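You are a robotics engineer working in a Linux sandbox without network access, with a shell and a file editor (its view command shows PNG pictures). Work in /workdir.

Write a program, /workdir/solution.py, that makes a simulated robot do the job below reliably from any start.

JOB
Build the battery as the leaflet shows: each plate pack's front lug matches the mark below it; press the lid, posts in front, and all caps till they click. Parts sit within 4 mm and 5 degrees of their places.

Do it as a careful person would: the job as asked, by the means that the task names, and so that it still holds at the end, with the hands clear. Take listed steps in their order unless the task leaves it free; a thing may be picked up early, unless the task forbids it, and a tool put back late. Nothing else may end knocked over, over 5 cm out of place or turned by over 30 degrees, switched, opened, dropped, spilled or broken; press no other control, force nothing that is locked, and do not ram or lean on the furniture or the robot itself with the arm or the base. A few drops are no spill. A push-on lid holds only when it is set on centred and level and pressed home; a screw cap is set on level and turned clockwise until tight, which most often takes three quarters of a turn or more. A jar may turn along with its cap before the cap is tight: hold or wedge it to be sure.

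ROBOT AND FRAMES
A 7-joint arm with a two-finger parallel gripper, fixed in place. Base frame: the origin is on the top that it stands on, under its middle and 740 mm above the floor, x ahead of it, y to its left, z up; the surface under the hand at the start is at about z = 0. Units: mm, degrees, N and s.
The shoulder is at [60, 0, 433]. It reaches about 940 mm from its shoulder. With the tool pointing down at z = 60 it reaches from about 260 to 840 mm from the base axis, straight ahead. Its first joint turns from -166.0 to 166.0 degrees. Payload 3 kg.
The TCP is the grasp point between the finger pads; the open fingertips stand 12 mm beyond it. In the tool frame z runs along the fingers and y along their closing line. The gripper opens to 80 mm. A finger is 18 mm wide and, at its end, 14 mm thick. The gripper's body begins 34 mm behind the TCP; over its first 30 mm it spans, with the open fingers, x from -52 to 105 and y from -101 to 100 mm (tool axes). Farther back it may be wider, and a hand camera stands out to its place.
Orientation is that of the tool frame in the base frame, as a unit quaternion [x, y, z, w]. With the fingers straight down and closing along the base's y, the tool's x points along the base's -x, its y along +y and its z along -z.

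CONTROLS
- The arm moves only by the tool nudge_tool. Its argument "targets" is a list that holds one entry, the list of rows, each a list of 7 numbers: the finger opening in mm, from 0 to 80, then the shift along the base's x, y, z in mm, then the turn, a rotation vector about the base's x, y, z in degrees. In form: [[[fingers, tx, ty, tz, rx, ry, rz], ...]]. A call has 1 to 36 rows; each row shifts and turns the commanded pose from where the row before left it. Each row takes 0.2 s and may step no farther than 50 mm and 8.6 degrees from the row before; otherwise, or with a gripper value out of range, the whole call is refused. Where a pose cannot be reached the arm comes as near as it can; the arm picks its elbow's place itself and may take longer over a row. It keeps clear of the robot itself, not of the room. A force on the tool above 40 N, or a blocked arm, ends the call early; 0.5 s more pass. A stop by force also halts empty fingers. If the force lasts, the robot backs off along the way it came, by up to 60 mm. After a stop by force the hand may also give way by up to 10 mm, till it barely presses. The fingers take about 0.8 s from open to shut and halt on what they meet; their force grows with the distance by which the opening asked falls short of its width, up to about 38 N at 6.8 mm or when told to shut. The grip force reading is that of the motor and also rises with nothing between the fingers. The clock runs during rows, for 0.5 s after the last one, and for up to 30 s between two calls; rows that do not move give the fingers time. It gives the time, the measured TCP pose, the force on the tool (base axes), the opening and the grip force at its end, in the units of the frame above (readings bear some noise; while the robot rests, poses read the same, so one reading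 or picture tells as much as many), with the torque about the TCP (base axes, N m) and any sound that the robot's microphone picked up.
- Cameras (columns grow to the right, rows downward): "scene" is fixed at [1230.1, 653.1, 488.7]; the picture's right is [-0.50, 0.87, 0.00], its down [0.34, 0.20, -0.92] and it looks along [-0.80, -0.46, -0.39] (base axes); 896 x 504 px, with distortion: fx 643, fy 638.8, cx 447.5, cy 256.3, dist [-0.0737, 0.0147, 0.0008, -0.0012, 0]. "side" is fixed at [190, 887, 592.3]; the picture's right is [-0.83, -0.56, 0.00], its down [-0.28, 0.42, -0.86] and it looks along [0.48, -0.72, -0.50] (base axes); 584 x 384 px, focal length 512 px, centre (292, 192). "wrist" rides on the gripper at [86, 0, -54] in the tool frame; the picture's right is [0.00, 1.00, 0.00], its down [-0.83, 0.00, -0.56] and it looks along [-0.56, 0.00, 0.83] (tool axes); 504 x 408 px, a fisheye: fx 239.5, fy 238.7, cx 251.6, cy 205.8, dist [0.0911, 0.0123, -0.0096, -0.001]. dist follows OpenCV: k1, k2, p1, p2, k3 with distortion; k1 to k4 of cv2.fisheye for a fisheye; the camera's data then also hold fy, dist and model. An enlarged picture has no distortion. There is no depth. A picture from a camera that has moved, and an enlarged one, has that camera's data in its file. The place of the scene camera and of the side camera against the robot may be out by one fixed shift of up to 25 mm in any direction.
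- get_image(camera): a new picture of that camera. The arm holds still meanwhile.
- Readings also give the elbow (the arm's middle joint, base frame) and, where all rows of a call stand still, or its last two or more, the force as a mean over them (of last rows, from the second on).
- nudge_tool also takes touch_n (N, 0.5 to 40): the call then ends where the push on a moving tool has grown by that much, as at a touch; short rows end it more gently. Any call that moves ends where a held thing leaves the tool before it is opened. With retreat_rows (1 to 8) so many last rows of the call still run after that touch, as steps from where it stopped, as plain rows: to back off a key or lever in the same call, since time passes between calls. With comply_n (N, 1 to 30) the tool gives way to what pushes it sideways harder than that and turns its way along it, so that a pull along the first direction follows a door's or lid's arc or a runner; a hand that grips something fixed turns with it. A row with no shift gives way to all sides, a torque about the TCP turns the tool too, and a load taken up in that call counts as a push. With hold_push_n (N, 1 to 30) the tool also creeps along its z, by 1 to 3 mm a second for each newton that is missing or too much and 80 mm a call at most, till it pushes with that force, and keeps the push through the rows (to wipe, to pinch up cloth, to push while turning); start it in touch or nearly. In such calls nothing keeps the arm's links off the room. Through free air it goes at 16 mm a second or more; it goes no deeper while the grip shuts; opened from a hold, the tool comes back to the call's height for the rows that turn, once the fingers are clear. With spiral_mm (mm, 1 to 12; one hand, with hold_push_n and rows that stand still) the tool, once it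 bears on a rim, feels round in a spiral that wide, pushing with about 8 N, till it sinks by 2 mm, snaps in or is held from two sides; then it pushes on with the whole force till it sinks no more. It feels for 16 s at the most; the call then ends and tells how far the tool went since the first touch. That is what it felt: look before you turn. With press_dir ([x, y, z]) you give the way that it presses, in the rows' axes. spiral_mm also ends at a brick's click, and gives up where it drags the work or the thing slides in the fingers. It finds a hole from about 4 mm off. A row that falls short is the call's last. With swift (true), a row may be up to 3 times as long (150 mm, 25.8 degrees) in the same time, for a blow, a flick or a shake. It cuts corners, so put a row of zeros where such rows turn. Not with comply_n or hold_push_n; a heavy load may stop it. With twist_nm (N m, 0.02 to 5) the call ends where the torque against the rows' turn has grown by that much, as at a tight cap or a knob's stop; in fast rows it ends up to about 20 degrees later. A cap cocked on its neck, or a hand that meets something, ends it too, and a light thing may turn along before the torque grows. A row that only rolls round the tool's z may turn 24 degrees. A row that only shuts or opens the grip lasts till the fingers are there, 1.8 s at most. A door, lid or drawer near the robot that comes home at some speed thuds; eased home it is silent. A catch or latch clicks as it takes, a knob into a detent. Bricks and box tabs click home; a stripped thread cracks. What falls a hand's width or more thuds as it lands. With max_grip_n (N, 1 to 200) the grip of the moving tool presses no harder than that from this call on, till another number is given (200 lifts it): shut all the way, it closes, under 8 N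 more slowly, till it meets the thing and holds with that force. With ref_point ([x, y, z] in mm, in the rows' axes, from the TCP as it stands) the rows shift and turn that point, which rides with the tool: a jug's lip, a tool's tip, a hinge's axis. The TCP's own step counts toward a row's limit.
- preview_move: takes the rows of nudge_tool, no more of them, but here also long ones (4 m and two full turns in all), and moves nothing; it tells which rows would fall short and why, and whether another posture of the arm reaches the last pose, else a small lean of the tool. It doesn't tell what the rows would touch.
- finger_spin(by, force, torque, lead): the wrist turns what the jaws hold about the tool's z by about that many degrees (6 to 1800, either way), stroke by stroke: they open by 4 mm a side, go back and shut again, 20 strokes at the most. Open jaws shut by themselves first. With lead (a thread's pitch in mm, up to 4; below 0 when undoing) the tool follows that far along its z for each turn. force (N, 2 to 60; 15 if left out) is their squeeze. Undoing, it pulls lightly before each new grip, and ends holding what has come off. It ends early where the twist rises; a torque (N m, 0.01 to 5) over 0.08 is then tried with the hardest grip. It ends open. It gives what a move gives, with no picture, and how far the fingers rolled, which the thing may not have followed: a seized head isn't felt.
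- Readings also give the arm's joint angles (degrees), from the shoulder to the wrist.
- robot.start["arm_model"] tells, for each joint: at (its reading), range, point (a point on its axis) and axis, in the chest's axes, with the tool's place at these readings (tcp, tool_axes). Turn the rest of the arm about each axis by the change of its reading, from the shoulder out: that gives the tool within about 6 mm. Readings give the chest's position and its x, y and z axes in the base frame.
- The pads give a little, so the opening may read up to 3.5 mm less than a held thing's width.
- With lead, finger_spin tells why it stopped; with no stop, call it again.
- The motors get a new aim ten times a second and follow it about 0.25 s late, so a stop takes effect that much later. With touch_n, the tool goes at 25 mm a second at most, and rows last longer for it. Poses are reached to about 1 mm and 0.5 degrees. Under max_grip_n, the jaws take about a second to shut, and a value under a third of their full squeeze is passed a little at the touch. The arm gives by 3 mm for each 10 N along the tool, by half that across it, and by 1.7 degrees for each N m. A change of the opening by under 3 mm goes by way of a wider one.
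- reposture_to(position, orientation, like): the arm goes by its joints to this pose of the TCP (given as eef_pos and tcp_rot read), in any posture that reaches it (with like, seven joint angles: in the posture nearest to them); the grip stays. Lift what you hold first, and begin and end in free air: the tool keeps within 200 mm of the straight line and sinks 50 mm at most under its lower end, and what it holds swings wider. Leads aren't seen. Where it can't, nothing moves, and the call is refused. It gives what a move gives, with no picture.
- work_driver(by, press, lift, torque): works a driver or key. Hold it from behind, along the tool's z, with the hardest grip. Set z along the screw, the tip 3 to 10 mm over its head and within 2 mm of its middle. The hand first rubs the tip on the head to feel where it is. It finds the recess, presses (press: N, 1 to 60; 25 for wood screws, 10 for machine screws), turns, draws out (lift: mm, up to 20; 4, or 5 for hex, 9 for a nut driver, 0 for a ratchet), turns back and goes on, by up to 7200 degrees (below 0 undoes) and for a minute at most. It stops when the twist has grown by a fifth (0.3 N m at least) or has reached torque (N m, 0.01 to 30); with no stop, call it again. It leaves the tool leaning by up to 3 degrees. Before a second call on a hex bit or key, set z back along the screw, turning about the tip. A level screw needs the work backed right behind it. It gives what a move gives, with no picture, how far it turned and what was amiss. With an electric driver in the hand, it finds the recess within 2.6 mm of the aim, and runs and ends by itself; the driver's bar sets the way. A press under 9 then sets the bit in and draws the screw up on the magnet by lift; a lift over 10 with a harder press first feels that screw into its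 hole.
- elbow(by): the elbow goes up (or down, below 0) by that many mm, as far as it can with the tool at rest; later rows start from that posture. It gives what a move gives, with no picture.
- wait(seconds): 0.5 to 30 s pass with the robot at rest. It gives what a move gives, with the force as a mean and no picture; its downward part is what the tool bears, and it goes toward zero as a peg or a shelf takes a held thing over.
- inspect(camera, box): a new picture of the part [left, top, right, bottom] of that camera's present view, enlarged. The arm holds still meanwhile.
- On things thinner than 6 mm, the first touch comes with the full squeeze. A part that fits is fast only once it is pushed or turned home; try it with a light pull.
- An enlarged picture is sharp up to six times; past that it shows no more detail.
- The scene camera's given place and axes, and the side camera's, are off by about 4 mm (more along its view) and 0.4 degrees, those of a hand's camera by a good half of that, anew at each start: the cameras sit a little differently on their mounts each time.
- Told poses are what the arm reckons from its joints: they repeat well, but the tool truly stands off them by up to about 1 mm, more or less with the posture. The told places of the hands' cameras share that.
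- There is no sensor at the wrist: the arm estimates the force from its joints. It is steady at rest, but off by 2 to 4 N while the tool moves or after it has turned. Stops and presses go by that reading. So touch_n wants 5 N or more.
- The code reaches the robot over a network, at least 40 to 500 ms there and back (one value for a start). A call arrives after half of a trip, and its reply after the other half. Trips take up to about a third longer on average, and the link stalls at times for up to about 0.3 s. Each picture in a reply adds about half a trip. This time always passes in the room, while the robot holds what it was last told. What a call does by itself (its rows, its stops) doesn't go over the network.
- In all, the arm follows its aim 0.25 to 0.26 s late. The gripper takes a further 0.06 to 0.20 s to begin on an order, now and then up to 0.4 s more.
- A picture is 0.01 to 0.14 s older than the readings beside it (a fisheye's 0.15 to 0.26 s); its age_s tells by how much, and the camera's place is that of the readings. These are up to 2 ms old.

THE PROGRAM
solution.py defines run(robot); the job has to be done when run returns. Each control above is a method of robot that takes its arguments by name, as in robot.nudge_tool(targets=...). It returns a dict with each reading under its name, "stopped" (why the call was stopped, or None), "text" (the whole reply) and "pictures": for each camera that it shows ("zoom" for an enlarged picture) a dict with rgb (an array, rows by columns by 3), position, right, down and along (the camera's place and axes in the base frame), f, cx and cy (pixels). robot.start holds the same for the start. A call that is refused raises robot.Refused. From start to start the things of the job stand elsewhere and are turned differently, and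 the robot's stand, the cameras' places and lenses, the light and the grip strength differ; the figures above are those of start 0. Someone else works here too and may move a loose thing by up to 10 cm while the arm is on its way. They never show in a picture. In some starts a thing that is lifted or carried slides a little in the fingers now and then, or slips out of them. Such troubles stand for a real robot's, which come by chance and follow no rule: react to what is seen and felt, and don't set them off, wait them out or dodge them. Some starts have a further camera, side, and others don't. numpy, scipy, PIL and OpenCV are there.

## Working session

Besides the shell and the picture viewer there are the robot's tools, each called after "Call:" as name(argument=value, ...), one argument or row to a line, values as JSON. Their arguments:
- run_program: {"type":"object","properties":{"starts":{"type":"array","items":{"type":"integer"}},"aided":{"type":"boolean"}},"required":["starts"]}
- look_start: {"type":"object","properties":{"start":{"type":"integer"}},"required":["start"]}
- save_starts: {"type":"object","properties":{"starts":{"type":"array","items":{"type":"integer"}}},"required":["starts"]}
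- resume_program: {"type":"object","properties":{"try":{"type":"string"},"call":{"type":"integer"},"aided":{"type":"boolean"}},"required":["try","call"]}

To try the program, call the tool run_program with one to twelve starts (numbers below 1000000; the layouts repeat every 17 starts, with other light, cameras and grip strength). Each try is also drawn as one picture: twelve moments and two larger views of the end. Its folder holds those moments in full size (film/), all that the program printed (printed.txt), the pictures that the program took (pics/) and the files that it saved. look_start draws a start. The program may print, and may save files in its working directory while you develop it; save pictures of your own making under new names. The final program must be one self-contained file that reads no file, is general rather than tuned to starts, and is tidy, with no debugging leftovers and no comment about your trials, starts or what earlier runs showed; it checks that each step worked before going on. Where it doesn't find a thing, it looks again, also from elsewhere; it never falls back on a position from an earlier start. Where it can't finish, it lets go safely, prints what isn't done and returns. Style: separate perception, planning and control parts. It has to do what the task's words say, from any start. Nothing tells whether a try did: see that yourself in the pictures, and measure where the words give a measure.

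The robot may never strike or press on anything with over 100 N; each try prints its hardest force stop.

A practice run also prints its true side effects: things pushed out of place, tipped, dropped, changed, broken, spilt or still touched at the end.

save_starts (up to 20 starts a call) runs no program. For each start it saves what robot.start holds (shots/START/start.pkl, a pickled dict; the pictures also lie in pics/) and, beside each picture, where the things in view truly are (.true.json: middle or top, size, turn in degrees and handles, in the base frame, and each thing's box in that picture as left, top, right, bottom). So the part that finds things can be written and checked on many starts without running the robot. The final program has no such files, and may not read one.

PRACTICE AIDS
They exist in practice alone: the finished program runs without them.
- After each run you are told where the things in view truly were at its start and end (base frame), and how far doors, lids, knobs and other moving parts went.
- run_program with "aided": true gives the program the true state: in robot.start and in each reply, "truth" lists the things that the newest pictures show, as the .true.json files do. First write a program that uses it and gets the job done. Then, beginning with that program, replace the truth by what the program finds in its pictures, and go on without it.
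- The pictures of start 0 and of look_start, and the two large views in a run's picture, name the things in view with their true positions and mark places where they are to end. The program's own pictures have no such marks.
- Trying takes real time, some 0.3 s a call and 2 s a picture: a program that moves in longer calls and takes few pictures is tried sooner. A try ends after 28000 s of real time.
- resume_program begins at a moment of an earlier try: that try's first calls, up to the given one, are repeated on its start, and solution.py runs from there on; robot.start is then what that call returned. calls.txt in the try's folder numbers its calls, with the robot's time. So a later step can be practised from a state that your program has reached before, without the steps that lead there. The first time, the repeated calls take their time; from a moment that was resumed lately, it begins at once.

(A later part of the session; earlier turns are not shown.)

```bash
                ex = {a: b for a, b in r.items() if a not in ("stopped", "text", "time", "eef_pos", "tcp_rot", "ft_force", "moment", "finger_gap", "grasp_force", "joint angles", "elbow", "chest position", "chest axes", "pictures", "truth", "mean force", "stops so far") and not a.startswith(("joints allow", "stopped in"))}
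                st = (r["stopped"] or "").replace("the force on the tool changed by as much as was asked; the commanded pose now lies on the row's line, as far along as the tool got", "TOUCH")
                h = ""
                if r["grasp_force"] > 3 and r["finger_gap"] > 3 and _S["truth"]:
                    T = make_pose(Rotation.from_quat(r["tcp_rot"]).as_matrix(), r["eef_pos"])
                    nm = min((PACK, LID, VENT_CAP, POST_CAP), key=lambda q: abs(q.grip_width - r["finger_gap"]))
                    t = _near(nm.name, transform(T, (0, 0, nm.grip_height / 2)))
                    if t: h = f"held {transform(inverse(T), t['centre']).round(1)} tilt {t['tilt']}"
                print(f"  #{_S['n']} t{r['time']} {name[:5]} n{len(k.get('targets', [[]])[0])} {r['eef_pos']} F{r['ft_force']} g{r['finger_gap']}/{r['grasp_force']} q{[int(j) for j in r['joint angles']]} e{[int(j) for j in r['elbow']]} {h} {st} {ex or ''}")
            elif name == "preview_move" and "short" in r["text"]: print(f"  #{_S['n']} preview", r["text"][:150])
            return r
        return f
def _wrap(name, show):
    g = globals()[name]
    def f(*a, **k):
        t0 = _tm.time(); keep = _pk.dumps(_flat(a)); r = g(*a, **k)
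        print(f"{name}[{len(_S['log'])}] @{_S['n']} ({_tm.time() - t0:.1f}s)", show(a, r)); _S["log"].append((name, keep, _S["truth"], _S["n"]))
        return r
    globals()[name] = f
def _flat(a):
    if isinstance(a, (list, tuple)): return [_flat(b) for b in a]
    if isinstance(a, View):
        d = dict(a.__dict__); d["image"] = None; d["screens"] = _flat(a.screens); return {"View": d}
    if isinstance(a, Box): return {"Box": (a.low, a.high, a.pose)}
    if isinstance(a, Kind): return {"Kind": a.name}
    if isinstance(a, Part): return {"Part": (a.kind.name, a.pose)}
    return a
_vi = View.__init__
def _vinit(s, picture, mount=np.eye(4), gains=None, screens=()):
    _vi(s, picture, mount, gains, screens); s.n = _S["n"]; s.gains = neutral_gains(picture["rgb"]) if gains is None else gains
View.__init__ = _vinit
_wrap("spot_case", lambda a, r: [(round(l, 2), p[:2, 3].round(), round(bearing(p[:, 0]))) for l, p in r])
_wrap("calibrate", lambda a, r: f"case {r[0][:3, 3]} yaw {bearing(r[0][:, 0]):.2f} mount {difference(np.eye(4), r[1])} support {r[2]:.2f}")
_wrap("read_marks", lambda a, r: r)
_wrap("spot_parts", lambda a, r: f"{len(r)} parts" + "".join("\n      " + _cmp(p.kind, p.pose) for p in r))
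_wrap("fit_resting", lambda a, r: f"views {len(a[0])} support {r[1]:.2f} " + _cmp(a[1].kind, r[0]))
_wrap("fit_held", lambda a, r: f"support {r[1]:.2f} slide {difference(np.eye(4), r[0] @ inverse(a[3]))} " + _cmp(a[1], a[2] @ r[0]))
for _n, _f in globals().get("_EXTRA", {}).items(): _wrap(_n, _f)
_run = run
def run(robot):
    t0 = _tm.time()
    try: _run(_Robot(robot))
    except Exception: print("CRASH", _tb.format_exc())
    _pk.dump(_S["log"], open("log.pkl", "wb")); print("real", round(_tm.time() - t0), "cpu", round(_tm.process_time())); print(" " * 3000)
E
cat > /workdir/mk.sh <<'E'
#!/bin/bash
cd /workdir/src; cat a_base.py b_see.py c_plan.py d_ctl.py e_job.py > ../dev/sol.py
if [ "$1" = final ]; then cp ../dev/sol.py ../solution.py; else cat ../dev/sol.py z_dbg.py $1 > ../solution.py; fi
python3 -m py_compile ../solution.py
E
chmod +x /workdir/mk.sh; /workdir/mk.sh; cd /workdir/dev; cat > t1.py <<'E'
from sol import *
import pickle,lay,time
for s in range(20):
    d=pickle.load(open(f'/workdir/shots/{s}/start.pkl','rb')); c,yaw,R=lay.frame(s); t=time.time()
    print(s,[(n,[(round(float(l),2),*[int(v) for v in p[:2,3]-c],int((bearing(p[:,0])-yaw+90)%180-90)) for l,p in spot_case(View(pic))]) for n,pic in d['pictures'].items()],round(time.time()-t,1))
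P=Planner(d); print(P.__dict__)
for r,z in ((214,33),(241,33),(248,104),(248,136),(202,104),(782,104),(832,104)):
    print(r,z,[round(P.strain(shift(60+r,0,z)@tool_turn(0,l)),1) for l in (-26,-20,-14,-7,0,7,14,20,26)])
E
python3 t1.py | sed 's/np.float64//g'
```

```text
0 [('scene', [(0.97, -17, -4, 0), (0.69, -196, -665, 61), (0.7, -1514, 23, 7)]), ('wrist', [(0.74, 275, -630, -50), (0.95, 3, -1, -2)]), ('side', [(0.97, -1, -3, 0)])] 0.2
1 [('scene', [(0.95, -6, -12, -1)]), ('wrist', [(0.92, 4, 3, 0)]), ('side', [(0.92, 2, -8, -2)])] 0.1
2 [('scene', [(0.98, 23, -1, 2)]), ('wrist', [(0.93, 0, -2, -1)]), ('side', [(0.94, 0, 0, 2)])] 0.1
3 [('scene', [(0.97, 26, -25, 1)]), ('wrist', [(0.89, 0, -4, -5)]), ('side', [(0.9, -9, -4, 5)])] 0.1
4 [('scene', [(0.99, -28, -21, 0), (0.77, -130, -703, 62), (0.64, -1552, 4, 8)]), ('wrist', [(0.91, -5, 4, 0)]), ('side', [(0.9, -22, -15, 4)])] 0.1
5 [('scene', [(0.98, -7, 0, 0), (0.64, -6, -561, 61), (0.67, -1534, 25, 6), (0.46, -1559, -59, 11)]), ('wrist', [(0.93, 2, 2, 0)]), ('side', [(0.93, 14, 2, -2)])] 0.1
6 [('scene', [(0.99, -20, -12, 0), (0.68, 33, -700, 72), (0.69, -1553, 5, 4)]), ('wrist', [(0.63, 369, -547, -45), (0.93, 0, 0, 0)]), ('side', [(0.97, 3, 4, -1)])] 0.1
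7 [('scene', [(0.8, -10, -51, 3)]), ('wrist', [(0.93, 1, -1, 0)]), ('side', [(0.92, -15, -12, 5), (0.52, -311, -444, 53), (0.64, -1046, 1056, 0)])] 0.1
8 [('scene', [(0.96, -15, -7, 1), (0.66, -52, -688, 68), (0.7, -1516, 0, 3)]), ('wrist', [(0.97, 5, 11, 1)]), ('side', [(0.97, 0, -3, -2)])] 0.1
9 [('scene', [(0.97, 30, 1, 0)]), ('wrist', [(0.54, 287, -514, -46), (0.9, 1, -3, -4)]), ('side', [(0.95, -7, 4, 1)])] 0.1
10 [('scene', [(0.97, -27, 22, 0), (0.63, -692, -56, 51)]), ('wrist', []), ('side', [(0.95, -8, -2, 0)])] 0.1
11 [('scene', [(0.91, -14, -2, 5), (0.63, -574, -16, 58), (0.47, -8, 1426, 8)]), ('wrist', []), ('side', [(0.95, -13, -1, 2)])] 0.1
12 [('scene', [(0.96, 9, -10, 2)]), ('wrist', [(0.93, 0, 1, 2)]), ('side', [(0.97, -8, 0, 1)])] 0.1
13 [('scene', [(0.97, -8, -23, -1), (0.73, -1084, -1055, -3)]), ('wrist', [(0.86, 3, 0, 0)]), ('side', [(0.93, -8, -7, 3)])] 0.1
14 [('scene', [(0.96, 9, -8, 0)]), ('wrist', [(0.76, 0, -6, -6)]), ('side', [(0.92, -6, -19, 5)])] 0.1
15 [('scene', [(0.94, -7, 10, -2)]), ('wrist', [(0.84, 1, 0, -4), (0.58, -13, 415, 35)]), ('side', [(0.97, -13, 16, -1)])] 0.1
16 [('scene', [(0.98, -35, 29, 1), (0.64, -515, 757, -46)]), ('wrist', [(0.97, 0, 0, 0)]), ('side', [(0.95, -15, 3, 0)])] 0.1
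17 [('scene', [(0.96, -27, -6, 0), (0.73, -282, -642, 49), (0.56, -1601, 13, 7)]), ('wrist', [(0.6, -5, -25, -28)]), ('side', [(0.94, -13, -1, 2)])] 0.2
18 [('scene', [(0.95, -15, -17, 0), (0.88, 54, -969, -88), (0.76, -1436, 29, -1)]), ('wrist', [(0.93, 0, 4, 0)]), ('side', [(0.97, 2, -7, -1)])] 0.2
19 [('scene', [(0.95, 0, -14, 1), (0.76, -76, -723, 61), (0.6, -1417, 18, 9)]), ('wrist', [(0.93, 0, -1, 1)]), ('side', [(0.96, 13, -14, 0)])] 0.2
{'shoulder': array([ 60.1,   0. , 432.9]), 'upper_arm': (326.59525409901477), 'forearm': (392.77336976938756), 'hand_length': (206.94723999999994), 'hand_offset': (88.03782465604434)}
214 33 [0.0, 0.0, 0.0, 0.0, (5.1), (18.9), (32.6), (43.6), (53.9)]
241 33 [0.0, 0.0, 0.0, 0.0, 0.0, (13.0), (26.4), (37.5), (47.9)]
248 104 [0.0, 0.0, 0.0, (2.4), (10.5), (15.7), (32.4), (44.2), (53.0)]
248 136 [0.0, 0.0, 0.0, (9.7), (19.3), (26.2), (36.5), (50.8), (62.1)]
202 104 [0.0, (2.6), (12.1), (21.2), (27.6), (40.2), (55.9), (66.0), (72.5)]
782 104 [inf, inf, inf, inf, (5.1), 0.0, 0.0, 0.0, 0.0]
832 104 [inf, inf, inf, inf, inf, inf, (12.9), 0.0, 0.0]
```

```bash
cd /workdir && ls && cat mk.sh && wc -l src/*.py && cat src/a_base.py
```

```text
__pycache__
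dev
mk.sh
pics
runs
shots
solution.py
src
start0
#!/bin/bash
cd /workdir/src; cat a_base.py b_see.py c_plan.py d_ctl.py e_job.py > ../dev/sol.py
if [ "$1" = final ]; then cp ../dev/sol.py ../solution.py; else cat ../dev/sol.py z_dbg.py $1 > ../solution.py; fi
python3 -m py_compile ../solution.py
  227 src/a_base.py
  370 src/b_see.py
  129 src/c_plan.py
   86 src/d_ctl.py
  179 src/e_job.py
   66 src/z_dbg.py
 1057 total
"""Builds the battery: six plate packs, the lid, six vent caps and the plus post cap.

Units are mm, degrees and N.  A pose is a 4 x 4 matrix in the base frame unless said otherwise.
The file runs from geometry and part models through perception, planning and control to the job.
"""
from dataclasses import dataclass, field
from itertools import combinations, product

import cv2
import numpy as np
from scipy.ndimage import gaussian_filter1d
from scipy.optimize import minimize
from scipy.spatial.transform import Rotation


class Setback(Exception):
    """A step did not work; it may work after another look."""


# =============================================================================================
# Geometry
# =============================================================================================

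UP = np.array([0.0, 0.0, 1.0])


def make_pose(rotation, position):
    pose = np.eye(4)
    pose[:3, :3], pose[:3, 3] = rotation, position
    return pose


def shift(x=0.0, y=0.0, z=0.0):
    return make_pose(np.eye(3), (x, y, z))


def turn(x=0.0, y=0.0, z=0.0):
    return make_pose(cv2.Rodrigues(np.radians([x, y, z], dtype=float))[0], 0.0)


def inverse(pose):
    return make_pose(pose[:3, :3].T, -pose[:3, :3].T @ pose[:3, 3])


def transform(pose, points):
    return np.asarray(points, float) @ pose[:3, :3].T + pose[:3, 3]


def displaced(pose, frame, step):
    """The pose shifted by step[:3] and turned by step[3:6], along and about the axes of frame."""
    return frame @ shift(*step[:3]) @ turn(*step[3:6]) @ inverse(frame) @ pose


def difference(start, goal):
    """Shift and rotation vector, in base axes, that lead from one pose to the other."""
    rotation = Rotation.from_matrix(goal[:3, :3] @ start[:3, :3].T)
    return np.r_[goal[:3, 3] - start[:3, 3], rotation.as_rotvec(degrees=True)]


def advanced(pose, step):
    """The pose after a shift and a turn about its own origin, both in base axes."""
    return displaced(pose, shift(*pose[:3, 3]), step)


def length(vectors):
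    return np.linalg.norm(vectors, axis=-1)


def unit(vectors):
    return vectors / np.maximum(length(vectors), 1e-9)[..., None]


def bearing(vector):
    return np.degrees(np.arctan2(vector[1], vector[0]))


def tilt(pose):
    return np.degrees(np.arccos(np.clip(pose[2, 2], -1, 1)))


def tool_turn(yaw, lean=0.0):
    """Fingers down with the hand camera looking toward yaw; lean tips the fingers that way."""
    return turn(z=yaw) @ turn(y=180.0 - lean)


def rectangle(half_x, half_y, z):
    return np.array([(half_x, half_y, z), (-half_x, half_y, z), (-half_x, -half_y, z), (half_x, -half_y, z)])


def rings(*radii_and_heights):
    angles = np.linspace(0, 2 * np.pi, 32, endpoint=False)
    return np.vstack([np.c_[r * np.cos(angles), r * np.sin(angles), np.full(32, z)] for r, z in radii_and_heights])


@dataclass(eq=False)
class Box:
    low: tuple
    high: tuple
    pose: np.ndarray = field(default_factory=lambda: np.eye(4))

    def at(self, pose):
        return Box(self.low, self.high, pose @ self.pose)

    def grown(self, margin):
        return Box(np.subtract(self.low, margin), np.add(self.high, margin), self.pose)

    def points(self, spacing=np.inf):
        """A lattice through the box; its corners if no spacing is given."""
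        axes = [np.linspace(a, b, 2 + int((b - a) / spacing)) for a, b in zip(self.low, self.high)]
        return transform(self.pose, np.stack(np.meshgrid(*axes), -1).reshape(-1, 3))

    def distance(self, points):
        local = transform(inverse(self.pose), points)
        beyond = np.maximum(self.low - local, local - self.high)
        return length(np.maximum(beyond, 0)) + np.minimum(beyond.max(-1), 0)

    def hides(self, eye, points):
        eye, points = transform(inverse(self.pose), eye), transform(inverse(self.pose), points)
        crossings = (np.array([self.low, self.high])[:, None] - eye) / (points - eye + 1e-9)
        enters, leaves = crossings.min(0).max(1), crossings.max(0).min(1)
        return (enters < leaves) & (enters < 1) & (leaves > 0)


# =============================================================================================
# Models of the parts and the hand
# =============================================================================================

@dataclass(eq=False)
class Shape:
    """What can be seen of a thing, in its own frame."""
    outlines: list                              # (corners of a convex body, its colour)
    lines: list = field(default_factory=list)   # (start, end, "ridge" or "step")
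    solids: list = field(default_factory=list)  # boxes that hide the features behind them


@dataclass(eq=False)
class Kind:
    """A sort of loose part.  Its origin is the middle of its foot, z is up and -y the front."""
    name: str
    shape: Shape
    bounds: Box
    grip_height: float    # of the TCP over the foot
    grip_width: float
    opening: float        # of the fingers while they come and go
    draw: float           # the lift that frees it from its holder
    entry: float          # how far it goes into its seat
    is_round: bool = False
    clicks: bool = True


# The case's origin is the middle of its rim; the marks are on its -y wall.
RIM_HEIGHT = 96.0
CELL_PITCH = 24.5
CELLS = (np.arange(6) - 2.5) * CELL_PITCH
CASE_BODY = Box((-75.2, -43.5, -76), (75.2, 43.5, 0))
CASE_JIG = Box((-105, -58, -RIM_HEIGHT), (105, 58, -74))
CASE_SHAPE = Shape(
    outlines=[(rectangle(75.0, 43.3, -0.4), "green")],
    lines=[((x, -38, -0.4), (x, 38, -0.4), "ridge") for x in CELLS[1:] - CELL_PITCH / 2])
MARK_DEPTH = 13.0
PACK_DEPTH = 84.0
LID_DEPTH = 6.0

LUG_OFFSET = 18.2
LUG_HEIGHT = 91.0
LUG = np.vstack([rectangle(x, y, z) for z in (81.0, 99.7) for x, y in ((7.5, 3.2), (6.0, 4.7))]
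                + [rectangle(6.0, 3.2, 101.2)])
PACK = Kind(
    "plate pack",
    Shape(outlines=[(LUG - (0, LUG_OFFSET, 0), "red"), (LUG + (0, LUG_OFFSET, 0), "blue")],
          lines=[((x, y, 6), (x, y, 70), "ridge") for x in (-10, 10) for y in (-24, -12, 0, 12, 24)]
          + [((x, -34, 2), (x, 34, 2), "step") for x in (-10, 10)],
          solids=[Box((-9, -37, 3), (9, 37, 76))]),
    Box((-10, -39, 0), (10, 39, 101)),
    grip_height=98, grip_width=46, opening=58, draw=32, entry=PACK_DEPTH, clicks=False)

PLUS_POST = np.array([-58.3, -33.2, 28.6])
MINUS_POST = PLUS_POST * (-1, 1, 1)
VENT_FOOT = 33.0
LID = Kind(
    "lid",
    Shape(outlines=[(Box((-79.2, -47.6, 0), (79.2, 47.6, 28.2)).points(), "dark"),
                    (rings((11.7, 0)) + PLUS_POST, "red"), (rings((11.7, 0)) + MINUS_POST, "blue")]
          + [(rings((4.8, 42.2))[::2] + (x, 0, 0), "dark") for x in CELLS],
          solids=[Box((-73, -14, 28), (73, 14, 41))]
          + [Box(post - (5, 5, 0), post + (5, 5, 13)) for post in (PLUS_POST, MINUS_POST)]),
    Box((-79.2, -47.6, 0), (79.2, 47.6, 43)),
    grip_height=43, grip_width=28, opening=48, draw=25, entry=LID_DEPTH)

VENT_CAP = Kind(
    "vent cap",
    Shape(outlines=[(rings((7.45, 10), (7.45, 24.7), (6.3, 26)), "yellow"),
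                    (rings((3.0, 0), (4.4, 1.4), (4.4, 10)), "yellow")]),
    Box((-7.5, -7.5, 0), (7.5, 7.5, 26)),
    grip_height=25.5, grip_width=14, opening=28, draw=28, entry=10, is_round=True)

POST_CAP = Kind(
    "plus post cap",
    Shape(outlines=[(rings((9.45, 0), (9.45, 18.3), (7.7, 20)), "red")]),
    Box((-9.5, -9.5, 0), (9.5, 9.5, 20)),
    grip_height=19, grip_width=18, opening=32, draw=28, entry=12, is_round=True)

HAND_BOXES = [Box((-24, -102, -55), (24, 102, -34)), Box((-32, -102, -110), (32, 102, -55)),
              Box((-52, -25, -105), (0, 25, -55)), Box((0, -18, -100), (110, 18, -45)),
              Box((-52, -90, -160), (52, 90, -105)), Box((-55, -55, -260), (55, 55, -160))]


def finger_boxes(gap):
    pad = Box((-9, gap / 2, -9), (9, gap / 2 + 14, 12))
    root = Box((-10.5, gap / 2 + 7, -34), (10.5, gap / 2 + 25, -9))
    return [box.at(turn(z=side)) for box in (pad, root) for side in (0, 180)]


@dataclass(eq=False)
class Part:
    kind: Kind
    pose: np.ndarray

    @property
    def box(self):
        return self.kind.bounds.at(self.pose)

    @property
    def middle(self):
        return self.box.points().mean(0)
```

```bash
cd /workdir && cat src/b_see.py
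```

```text
# =============================================================================================
# Perception
# =============================================================================================

TINT_LEVELS = {"red": 0.19, "blue": 0.10, "yellow": 0.14, "green": 0.13}


def tint(rgb, colour):
    """How strongly pixels show a colour, largely regardless of how brightly they are lit."""
    r, g, b = np.moveaxis(rgb, -1, 0)
    total = r + g + b + 25
    if colour == "dark":
        return -np.log(total) / 3
    if colour == "yellow":
        return (np.minimum(r, g) - b) / total
    own, *others = {"red": (r, g, b), "green": (g, r, b), "blue": (b, r, g)}[colour]
    return (own - np.maximum(*others)) / total


class View:
    """A picture with the model of the camera that took it."""

    def __init__(self, picture, mount=np.eye(4), gains=None, screens=()):
        image = np.asarray(picture["rgb"], np.float32)
        self.image = image * (neutral_gains(image) if gains is None else gains)
        self.size = np.array(image.shape[1::-1])
        axes = np.column_stack([picture["right"], picture["down"], picture["along"]])
        self.pose = make_pose(Rotation.from_matrix(axes).as_matrix(), picture["position"]) @ mount
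        self.focal = np.array([picture["f"], picture.get("fy", picture["f"])])
        self.centre = np.array([picture["cx"], picture["cy"]])
        self.lens = picture.get("model")
        self.distortion = np.array(picture.get("dist", ()), float)
        self.screens = list(screens)

    @property
    def eye(self):
        return self.pose[:3, 3]

    def project(self, points):
        local = transform(inverse(self.pose), points)
        flat = local[:, :2] / np.maximum(local[:, 2:], 1.0)
        if self.lens == "fisheye":
            flat = cv2.fisheye.distortPoints(flat[None], np.eye(3), self.distortion)[0]
        elif self.distortion.size:
            flat = cv2.projectPoints(local, np.zeros(3), np.zeros(3), np.eye(3), self.distortion)[0][:, 0]
        return flat * self.focal + self.centre

    def rays(self, pixels):
        flat = ((np.asarray(pixels, float) - self.centre) / self.focal)[None]
        if self.lens == "fisheye":
            flat = cv2.fisheye.undistortPoints(flat, np.eye(3), self.distortion)
        elif self.distortion.size:
            flat = cv2.undistortPoints(flat, np.eye(3), self.distortion)
        return unit(np.c_[flat.reshape(-1, 2), np.ones(len(pixels))]) @ self.pose[:3, :3].T

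    def shows(self, pixels):
        return ((pixels > 1) & (pixels < self.size - 2)).all(-1)

    def colours(self, pixels):
        """Colours at a rows x columns x 2 array of pixel places."""
        return cv2.remap(self.image, pixels.astype(np.float32), None, cv2.INTER_LINEAR,
                         borderMode=cv2.BORDER_REPLICATE)

    def mask(self, colour):
        return (tint(cv2.GaussianBlur(self.image, (0, 0), 0.7), colour) > TINT_LEVELS[colour]).astype(np.uint8)

    def patches(self, colour, least_area):
        """Convex hulls of the connected regions of one colour."""
        contours = cv2.findContours(self.mask(colour), cv2.RETR_EXTERNAL, cv2.CHAIN_APPROX_SIMPLE)[0]
        hulls = [cv2.convexHull(contour)[:, 0].astype(np.float32) for contour in contours]
        return [hull for hull in hulls if cv2.contourArea(hull) >= least_area]

    def silhouette(self, points):
        return cv2.convexHull(self.project(points).astype(np.float32))[:, 0]


def neutral_gains(image):
    """Channel gains that take the colour cast out of a picture."""
    pixels = image[::4, ::4].reshape(-1, 3).astype(np.float32)
    plain = pixels[(pixels.min(1) > 0.55 * pixels.max(1)) & (pixels.max(1) > 40) & (pixels.max(1) < 250)]
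    if len(plain) < 100:
        return np.ones(3, np.float32)
    return 1 / np.median(plain / plain.mean(1, keepdims=True), axis=0)


def centroid(hull):
    moments = cv2.moments(hull)
    return np.array([moments["m10"], moments["m01"]]) / moments["m00"]


def overlap(first, second):
    common = cv2.intersectConvexConvex(first, second)[0]
    return common / max(cv2.contourArea(first) + cv2.contourArea(second) - common, 1.0)


# ---- Fitting a shape to the edges in pictures ------------------------------------------------

def edge_probes(view, shape, pose):
    """Points on the shape's visible edges: (points in its frame, outward picture normals, sort)."""
    hulls, edges = [], []
    for corners, colour in shape.outlines:
        pixels = view.project(transform(pose, corners)).astype(np.float32)
        order = cv2.convexHull(pixels, returnPoints=False)[:, 0]
        edges.append((corners[order], corners[np.roll(order, -1)], colour))
        hulls.append((pixels[order], colour))
    edges += [(np.array([start], float), np.array([end], float), sort) for start, end, sort in shape.lines]
    screens = view.screens + [solid.at(pose) for solid in shape.solids]
    for starts, ends, sort in edges:
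        spans = view.project(transform(pose, ends)) - view.project(transform(pose, starts))
        counts = np.clip(length(spans) / 8, 1, 24).astype(int)
        owner = np.repeat(np.arange(len(counts)), counts)
        along = np.concatenate([(np.arange(count) + 0.5) / count for count in counts])[:, None]
        points = starts[owner] * (1 - along) + ends[owner] * along
        placed = transform(pose, points)
        pixels = view.project(placed)
        visible = view.shows(pixels)
        for screen in screens:
            visible &= ~screen.hides(view.eye, placed)
        for hull, colour in hulls:
            if colour == sort != "dark":
                visible &= [cv2.pointPolygonTest(hull, pixel, True) < 1 for pixel in pixels.tolist()]
        if visible.any():
            yield points[visible], (unit(spans)[owner, ::-1] * (1, -1))[visible], sort


def find_edges(view, pixels, normals, sort, reach):
    """Searches along each normal; gives the distance to the edge and whether there is one."""
    steps = np.arange(-reach - 2, reach + 2.1, 0.5)
    track = pixels[:, None] + normals[:, None] * steps[:, None]
    sideways = (normals[:, ::-1] * (1, -1))[:, None]
    widths = (-3, -1.5, 0, 1.5, 3) if sort in ("ridge", "step") else (-1, 0, 1)
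    colours = np.mean([view.colours(track + width * sideways) for width in widths], axis=0)
    if sort == "ridge":
        strength = gaussian_filter1d(tint(colours, "dark"), 2.6, axis=1, order=2) / 0.0008
    elif sort == "step":
        strength = length(gaussian_filter1d(np.log(colours + 30), 2, axis=1, order=1)) / 0.02
    else:
        strength = -gaussian_filter1d(tint(colours, sort), 2, axis=1, order=1) / 0.008
    strength = strength * (1 - 0.5 * (steps / steps[-1]) ** 2)
    best = strength[:, 4:-4].argmax(1) + 4
    rows = np.arange(len(best))
    if sort == "ridge":
        sharp = -gaussian_filter1d(colours.sum(2), 2.6, axis=1, order=2)
    else:
        contrast = colours[rows, best + 3] - colours[rows, best - 3]
        if sort in TINT_LEVELS:
            contrast -= 0.8 * contrast.mean(1, keepdims=True)
        sharp = (gaussian_filter1d(colours, 1.6, axis=1, order=1) * contrast[:, None]).sum(2)
    peak = np.where(abs(np.arange(len(steps)) - best[:, None]) <= 3, sharp, -np.inf).argmax(1)
    before, at, after = (sharp[rows, peak + side] for side in (-1, 0, 1))
    fraction = np.clip(0.5 * (before - after) / np.minimum(before - 2 * at + after, -1e-6), -0.5, 0.5)
    return steps[peak] + 0.5 * fraction, strength[rows, best] > 1


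def fit_edges(views, shape, place, spread, reaches=(24, 12, 6, 3), start=None):
    """Finds the numbers x for which place(x, view) lays the shape on its edges in all views.

    spread tells how far each number is expected to be from zero.  Gives x and the share of the
    visible edges that were found in their places.
    """
    spread = np.asarray(spread, float)
    x = np.zeros(len(spread)) if start is None else np.array(start, float)
    free = np.flatnonzero(spread)
    for reach in reaches:
        matches, expected = [], 0
        for view in views:
            found = []
            for points, normals, sort in edge_probes(view, shape, place(x, view)):
                pixels = view.project(transform(place(x, view), points))
                distances, seen = find_edges(view, pixels, normals, sort, reach)
                found.append(np.c_[points, normals, pixels + normals * distances[:, None]][seen])
                expected += len(points)
            if sum(map(len, found)):
                matches.append((view, *np.split(np.vstack(found), [3, 5], axis=1)))
        if sum(len(match[1]) for match in matches) < 8:
            return x, 0.0

        def misses(x):
            return np.concatenate([((view.project(transform(place(x, view), points)) - edges) * normals).sum(1)
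                                   for view, points, normals, edges in matches])

        for _ in range(4):
            miss = misses(x)
            slopes = np.column_stack([(misses(x + 0.01 * np.eye(len(x))[i]) - miss) / 0.01 for i in free])
            weights = 80 * len(matches) / len(miss) / (1 + (miss / max(0.7, reach / 5)) ** 2)
            stiffness = slopes.T @ (slopes * weights[:, None]) + np.diag(spread[free] ** -2)
            x[free] -= np.linalg.solve(stiffness, slopes.T @ (weights * miss) + x[free] / spread[free] ** 2)
    return x, np.sum(abs(misses(x)) < 1.5) / expected


def refine(views, shape, pose, frame, spread, **options):
    """Fits a pose that may give along and about the axes of frame; gives it with its support."""
    step, support = fit_edges(views, shape, lambda x, view: displaced(pose, frame, x), spread, **options)
    return displaced(pose, frame, step), support


# ---- The case --------------------------------------------------------------------------------

def spot_case(view):
    """Rough poses of the green things shaped like the case, as (likeness, pose)."""
    corners = CASE_BODY.points(50)

    def pose_of(x):
        return shift(x[0], x[1], RIM_HEIGHT) @ turn(z=x[2])

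    found = []
    for hull in view.patches("green", 250):
        def unlikeness(x):
            return 1 - overlap(view.silhouette(transform(pose_of(x), corners)), hull)

        ray = view.rays([centroid(hull)])[0]
        middle = view.eye + ray * (0.65 * RIM_HEIGHT - view.eye[2]) / min(ray[2], -1e-3)
        if length(middle) < 1000:
            guess = min(((*middle[:2], yaw) for yaw in range(0, 180, 10)), key=unlikeness)
            best = minimize(unlikeness, guess, method="Nelder-Mead",
                            options={"initial_simplex": guess + 10 * np.eye(4, 3, -1), "xatol": 0.2, "fatol": 1e-3})
            found.append((1 - best.fun, pose_of(best.x)))
    return [(likeness, pose) for likeness, pose in found if likeness > 0.45]


def calibrate(views, case):
    """Fits the case and the hand camera's seat on its mount together: (case, mount, support)."""
    def place(x, view):
        mount = displaced(np.eye(4), np.eye(4), x[6:])
        return view.pose @ inverse(mount) @ inverse(view.pose) @ displaced(case, case, x[:6])

    x, support = fit_edges(views, CASE_SHAPE, place, (8, 8, 0, 0, 0, 4, 2.5, 2.5, 2.5, 0.3, 0.3, 0.3),
                           reaches=(24, 16, 8, 4, 2))
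    return displaced(case, case, x[:6]), displaced(np.eye(4), np.eye(4), x[6:]), support


def read_marks(views, case):
    """The colour of the mark under each cell on the case's -y wall, or None if they are not there."""
    patch = np.array([(x, CASE_BODY.low[1], z - MARK_DEPTH) for x, z in product(np.linspace(-5, 5, 7), repeat=2)])
    for view in views:
        if transform(inverse(case), view.eye)[1] < 2 * CASE_BODY.low[1]:
            colours = view.colours(np.array([view.project(transform(case, patch + (x, 0, 0))) for x in CELLS]))
            red, blue = ((tint(colours, colour) > TINT_LEVELS[colour] / 2).mean(1) for colour in ("red", "blue"))
            if abs(red - blue).min() > 0.25:
                return ["red" if more else "blue" for more in red > blue]
    return None


# ---- Loose parts -----------------------------------------------------------------------------

def locate_spots(views, colour):
    """Triangulates the small patches of one colour; gives (position, diameter) for each."""
    owners, eyes, rays, widths = [], [], [], []
    for index, view in enumerate(views):
        for hull in view.patches(colour, 5):
            ray, right, below = view.rays(centroid(hull) + np.eye(3, 2, -1))
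            area = (cv2.contourArea(hull) + cv2.arcLength(hull, True) / 2) * length(np.cross(right - ray, below - ray))
            owners.append(index)
            eyes.append(view.eye)
            rays.append(ray)
            widths.append(2 * np.sqrt(area / np.pi))
    owners, eyes, rays, widths = map(np.array, (owners, eyes, rays, widths))

    def meeting(members):
        across = np.eye(3) - rays[members, :, None] * rays[members, None, :]
        return np.linalg.lstsq(across.sum(0), np.einsum("nij,nj->i", across, eyes[members]), rcond=None)[0]

    candidates = []
    for pair in map(list, combinations(range(len(owners)), 2)):
        point = meeting(pair)
        misses, diameters = length(np.cross(point - eyes, rays)), length(point - eyes) * widths
        agree = (misses < 3.0) & (diameters > 8) & (diameters < 34)
        if owners[pair[0]] != owners[pair[1]] and agree[pair].all() and -6 < point[2] < 165:
            candidates.append((misses[agree].mean() / 2 - len(set(owners[agree])), np.flatnonzero(agree)))
    spots, used = [], set()
    for _, members in sorted(candidates, key=lambda candidate: candidate[0]):
        members = [member for member in members if member not in used]
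        if len(set(owners[members])) >= 2:
            used.update(members)
            point = meeting(members)
            spots.append((point, np.median(length(point - eyes[members]) * widths[members])))
    return spots


def spot_parts(views, case):
    """Rough poses of all parts that the views show, told apart by their coloured patches."""
    def spots(colour):
        marks = Box((-80, -49, -40), (80, -38, 0)).at(case)
        return [(point, size) for point, size in locate_spots(views, colour)
                if marks.distance(point) > 0 and work_area(case).distance(point) < 0]

    def pairs(distance):
        fits = sorted((abs(length(red - blue) - distance), i, j)
                      for (i, (red, _)), (j, (blue, _)) in product(reds.items(), blues.items()))
        for error, i, j in fits:
            if error < 6 and i in reds and j in blues:
                yield reds.pop(i)[0], blues.pop(j)[0]

    reds, blues = dict(enumerate(spots("red"))), dict(enumerate(spots("blue")))
    parts = []
    for red, blue in pairs(2 * LUG_OFFSET):
        parts.append(Part(PACK, frame_along(red, blue) @ turn(z=-90) @ shift(z=-LUG_HEIGHT)))
    for red, blue in pairs(length(PLUS_POST - MINUS_POST)):
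        parts.append(Part(LID, frame_along(red, blue) @ shift(0, -PLUS_POST[1], -PLUS_POST[2])))
    parts += [Part(POST_CAP, shift(*point - 10 * UP)) for point, size in reds.values() if size > 16]
    parts += [Part(VENT_CAP, shift(*point - 18 * UP)) for point, size in spots("yellow") if size > 12]
    return parts


def frame_along(start, end):
    """The frame midway between two points, with x from one to the other and y level."""
    x = unit(end - start)
    y = unit(np.cross(UP, x))
    return make_pose(np.column_stack([x, y, np.cross(x, y)]), (start + end) / 2)


def work_area(case):
    """The bench beside and in front of the case; the leaflet with its pictures stands behind it."""
    return Box((-600, -500, -110), (600, 165, 80)).at(case)


def fit_resting(views, part):
    """The exact pose of a part that stands near part.pose, and its support."""
    kind = part.kind
    upright = shift(*part.middle) @ turn(z=bearing(part.pose[:, 0])) @ shift(z=-kind.bounds.high[2] / 2)
    shape = Shape(kind.shape.outlines[:1]) if kind.is_round else Shape(kind.shape.outlines, [], kind.shape.solids)
    return refine(views, shape, upright, upright, (6, 6, 3, 0, 0, 0 if kind.is_round else 6), reaches=(40, 20, 10, 5, 3))


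def fit_held(view, kind, tool, held):
    """The pose in the tool frame of a part that may have slid between the pads, and its support."""
    best = None
    for pivot in (0, -6, 6, -14, 14, -24, 24):
        spread = (1.5, 0.3, 3, 0.3, 3, 0) if kind.is_round else (3, 0.4, 3, 0.4, 8, 0.4)
        pose, support = refine([view], kind.shape, tool @ turn(y=pivot) @ held, tool, spread, reaches=(48, 24, 12, 6, 3))
        if best is None or support > best[1] + 0.05:
            best = inverse(tool) @ pose, support
        if best[1] > 0.85:
            break
    return best


class Eyes:
    """Takes the pictures, and keeps what is known about the hand camera."""

    def __init__(self, robot, arm):
        self.robot, self.arm = robot, arm
        self.wide_view = View(robot.start["pictures"]["wrist"])
        self.camera_in_tool = inverse(arm.pose) @ self.wide_view.pose
        self.mount = np.eye(4)
        self.gains = None

    def _hand_view(self, picture):
        fingers = [box.grown(1.0).at(self.arm.pose) for box in finger_boxes(self.arm.gap)]
        return View(picture, self.mount, self.gains, fingers)

    def fixed(self):
        return [View(self.robot.get_image(camera=name)["pictures"][name])
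                for name in self.robot.start["pictures"] if name in ("scene", "side")]

    def wide(self):
        picture = self.robot.get_image(camera="wrist")["pictures"]["wrist"]
        self.gains = neutral_gains(picture["rgb"])
        return self._hand_view(picture)

    def close(self, points):
        """An enlarged hand camera picture that takes in the given points."""
        self.wide_view.pose = self.arm.pose @ self.camera_in_tool @ self.mount
        pixels = self.wide_view.project(points)
        low = np.clip(pixels.min(0), 0, self.wide_view.size - 60)
        high = np.clip(pixels.max(0), low + 60, self.wide_view.size)
        box = [int(round(value)) for value in (*low, *high)]
        return self._hand_view(self.robot.inspect(camera="wrist", box=box)["pictures"]["zoom"])
```

```bash
cd /workdir && cat src/c_plan.py src/d_ctl.py
```

```text
# =============================================================================================
# Planning
# =============================================================================================

SURVEY_HEIGHT = 300.0
TRAVEL_HEIGHT = 195.0     # of the TCP: an empty hand or a cap clears the finished battery
INNER_RADIUS = 335.0      # nearer to the shoulder, a raised hand folds the elbow to its stop
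HAND_POINTS = np.vstack([box.points(14) for box in HAND_BOXES])


@dataclass(eq=False)
class Transfer:
    """How a part is taken and put down."""
    grasp: np.ndarray     # the tool in the part's frame
    seat: np.ndarray      # where the part is to end


class Planner:
    """Chooses grasps and routes that suit the arm and keep the hand off everything else."""

    def __init__(self, start):
        model = start["arm_model"]
        chest = make_pose(np.transpose(start["chest axes"]), start["chest position"])
        points = transform(chest, model["point"])
        self.shoulder, elbow, wrist = points[1], points[3], points[5]
        self.upper_arm, self.forearm = length(elbow - self.shoulder), length(wrist - elbow)
        hand, axis = transform(chest, model["tcp"]) - wrist, chest[:3, :3] @ model["axis"][6]
        self.hand_length, self.hand_offset = hand @ axis, length(np.cross(hand, axis))

    def outward(self, point):
        return (point[:3] - self.shoulder) * (1, 1, 0)

    def clamp(self, point, height, outer=np.inf):
        """The nearest point at that height in the ring where the hand moves freely."""
        radial = self.outward(point)
        return self.shoulder * (1, 1, 0) + unit(radial) * np.clip(length(radial), INNER_RADIUS, outer) + height * UP

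    def roll(self, tool):
        """How far the hand is turned from facing outward, counted the way the wrist can turn."""
        return (bearing(tool[:, 1]) - 90 - bearing(self.outward(tool[:, 3])) + 135) % 360 - 135

    def strain(self, tool):
        """Zero for a pose well within the arm's joint ranges; it grows toward and past their ends."""
        axis, radial = tool[:3, 2], unit(self.outward(tool[:, 3]))
        sideways = np.cross(UP, radial)
        wrist = tool[:3, 3] - self.hand_length * axis - self.hand_offset * unit(np.cross(axis, sideways))
        arm = wrist - self.shoulder
        span, full = length(arm), self.upper_arm + self.forearm
        if span > full - 6:
            return np.inf
        bend = np.arccos(np.clip((span ** 2 + self.forearm ** 2 - self.upper_arm ** 2) / (2 * span * self.forearm), -1, 1))
        wrist_bend = np.degrees(np.arctan2(axis[2], axis @ radial) % -(2 * np.pi) - np.arctan2(arm[2], arm @ radial) + bend)
        return (max(0, span - (full - 20)) + max(0, 222 - span) / 2 + max(0, wrist_bend - 18)
                + max(0, abs(self.roll(tool) - 45) - 140) / 2)

    def station(self, target, yaw, height, setback):
        """A tool pose from which the hand camera, setback behind the target, looks at it along yaw."""
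        return shift(*self.clamp(transform(shift(*target) @ turn(z=yaw), (86 - setback, 0, 0)), height, 740)) @ tool_turn(yaw)

    def survey_stations(self, centre, case, swerve=0.0):
        """Poses for overlapping wide pictures of the bench around a point."""
        yaw = bearing(self.outward(centre))
        stations = []
        for along, across in ((30, -55), (-40, 55), (-230, 50), (-200, -55)):
            point = transform(shift(*centre) @ turn(z=yaw), (along, across + swerve, 0))
            point = transform(case, np.minimum(transform(inverse(case), point), (np.inf, 130, np.inf)))
            point = self.clamp(point, SURVEY_HEIGHT, 700)
            stations.append(shift(*point) @ tool_turn(yaw))
        return stations

    def overhead(self, tool, height):
        return make_pose(tool[:3, :3], self.clamp(tool[:3, 3], max(height, tool[2, 3])))

    def route(self, start, goal, height=TRAVEL_HEIGHT):
        """Waypoints up to a height, across and round the base, and down to the goal."""
        ends = [self.overhead(tool, height) for tool in (start, goal)]
        yaws = [bearing(self.outward(tool[:, 3])) + self.roll(tool) for tool in ends]
        first, last = (make_pose(turn(z=-yaw)[:3, :3] @ tool[:3, :3], tool[:3, 3]) for yaw, tool in zip(yaws, ends))
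        step = difference(first, last)
        count = int(max(length(step[:3]) / 36, np.hypot(yaws[1] - yaws[0], length(step[3:])) / 7.5)) + 1
        waypoints = []
        for share in np.linspace(0, 1, count + 1):
            tool = advanced(first, share * step)
            rotation = turn(z=np.interp(share, (0, 1), yaws))[:3, :3] @ tool[:3, :3]
            waypoints.append(make_pose(rotation, self.clamp(tool[:3, 3], tool[2, 3])))
        return waypoints + [goal]

    def cost(self, tool, kind, obstacles):
        """How poor a pose is for taking or leaving a part; infinite if it cannot be used."""
        strain = max(self.strain(tool), self.strain(shift(z=kind.draw) @ tool))
        if not np.isfinite(strain):
            return np.inf
        hand = clearance(tool, HAND_POINTS, obstacles)
        fingers = clearance(tool, np.vstack([box.points(5) for box in finger_boxes(kind.opening)]), obstacles)
        if hand < 4 or fingers < 0.4:
            return np.inf
        return strain + 2 * max(0, 12 - hand) + 4 * max(0, 2.5 - fingers) + abs(self.roll(tool)) / 40

    def transfers(self, part, seat, obstacles):
        """The ways to bring a part to its seat, best first."""
        kind, ranked = part.kind, []
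        for lean in (0, -7, 7, -14, 14, -20, 20, -26, 26):
            grip = shift(z=kind.grip_height + abs(lean) / 10) @ tool_turn(0, lean)
            if kind.is_round:
                along = bearing(seat[:, 0]) - bearing(part.pose[:, 0])
                takes = [(self.cost(part.pose @ turn(z=along + yaw) @ grip, kind, obstacles), along + yaw) for yaw in range(0, 360, 30)]
                leaves = [(self.cost(seat @ turn(z=yaw) @ grip, kind, obstacles), yaw) for yaw in range(0, 360, 90)]
                ways = [(take + leave, yaw, end - yaw) for (take, yaw), (leave, end) in product(takes, sorted(leaves)[:1])]
            else:
                ways = [(sum(self.cost(pose @ turn(z=yaw) @ grip, kind, obstacles) for pose in (part.pose, seat)), yaw, 0)
                        for yaw in (0, 180)]
            ranked += [(cost + abs(lean) * 0.8, Transfer(turn(z=yaw) @ grip, seat @ turn(z=spin)))
                       for cost, yaw, spin in ways if np.isfinite(cost)]
        return [transfer for _, transfer in sorted(ranked, key=lambda entry: entry[0])]


def clearance(tool, points, obstacles):
    """The least distance of points of the hand from the bench and the obstacles as it comes down."""
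    placed = transform(tool, points)
    swept = np.vstack([placed + rise * UP for rise in (0, 30, 60)])
    swept = swept[swept[:, 2] < 280]
    return min([placed[:, 2].min()] + [box.distance(swept).min() for box in obstacles if len(swept)])


def leaflet_zone(case):
    """The space behind the work area in which the leaflet leans back."""
    return Box((-500, 0, 0), (500, 400, 300)).at(case @ shift(0, 168, -RIM_HEIGHT) @ turn(x=-25))


# =============================================================================================
# Control
# =============================================================================================

class Arm:
    """Moves the tool and keeps the newest readings."""

    def __init__(self, robot):
        self.robot = robot
        self.clicks = 0
        self._read(robot.start)
        self.aim = self.pose          # the commanded pose
        self.opening = self.gap       # the commanded opening

    def _read(self, reply):
        self.pose = make_pose(Rotation.from_quat(reply["tcp_rot"]).as_matrix(), reply["eef_pos"])
        self.force = np.array(reply.get("mean force", reply["ft_force"]), float)
        self.gap = reply["finger_gap"]
        self.clicks += any(sound in str(reply.get("heard", "")) for sound in ("snap", "click"))

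    def _rows(self, waypoints, stride, twist=8.0):
        rows, last = [], self.aim
        for waypoint in waypoints:
            step = difference(last, waypoint)
            count = int(np.ceil(max(length(step[:3]) / stride, length(step[3:]) / twist) - 1e-4))
            rows += [step / max(count, 1)] * count
            last = waypoint
        return rows

    def _targets(self, rows):
        return [[[float(self.opening), *map(float, row)] for row in rows]]

    def _send(self, rows, **guards):
        """Runs rows; tells whether they ran to their end."""
        for first in range(0, len(rows), 36):
            batch = rows[first:first + 36]
            reply = self.robot.nudge_tool(targets=self._targets(batch), **guards)
            self._read(reply)
            if reply["stopped"]:
                if "row's line" in reply["stopped"]:
                    way = unit(batch[-1][:3])
                    self.aim = shift(*way * (way @ difference(self.aim, self.pose)[:3])) @ self.aim
                if "row's line" not in reply["stopped"] or length(difference(self.aim, self.pose)) > 5:
                    self.aim = self.pose
                return False
            for row in batch:
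                self.aim = advanced(self.aim, row)
        return True

    def can_follow(self, waypoints):
        rows = self._rows(waypoints, 400, 90)
        return len(rows) <= 36 and "short" not in self.robot.preview_move(targets=self._targets(rows))["text"]

    def follow(self, waypoints, stride=42):
        """Goes through free air."""
        if not self._send(self._rows(waypoints, stride) + [np.zeros(6)]):
            raise Setback("the arm was stopped on its way")
        if length(difference(self.pose, self.aim)) > 6:
            self.aim = self.pose
            raise Setback("the arm fell short")

    def settle(self, goal, point=(0, 0, 0), tolerance=0.35):
        """Goes to a pose and trims the aim until a point of the tool is over its place."""
        self.follow([goal], stride=15)
        for _ in range(4):
            miss = (transform(goal, point) - transform(self.pose, point)) * (1, 1, 0)
            if length(miss) < tolerance:
                break
            self.follow([shift(*0.8 * miss) @ self.aim])

    def feel(self, way, force=8.0):
        """Moves slowly by a vector; tells whether it touched something before the end."""
        return not self._send(self._rows([shift(*way) @ self.aim], 5), touch_n=force)

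    def push(self, depth):
        """Lowers the aim, whatever is in the way, and waits for a steady force."""
        return self._send([np.r_[-depth * UP, 0, 0, 0]] + [np.zeros(6)] * 2)

    def grip(self, opening):
        self.opening = opening
        self._send([np.zeros(6)])

    def holds(self, kind):
        return self.opening == 0 and abs(self.gap - kind.grip_width) < 3
```

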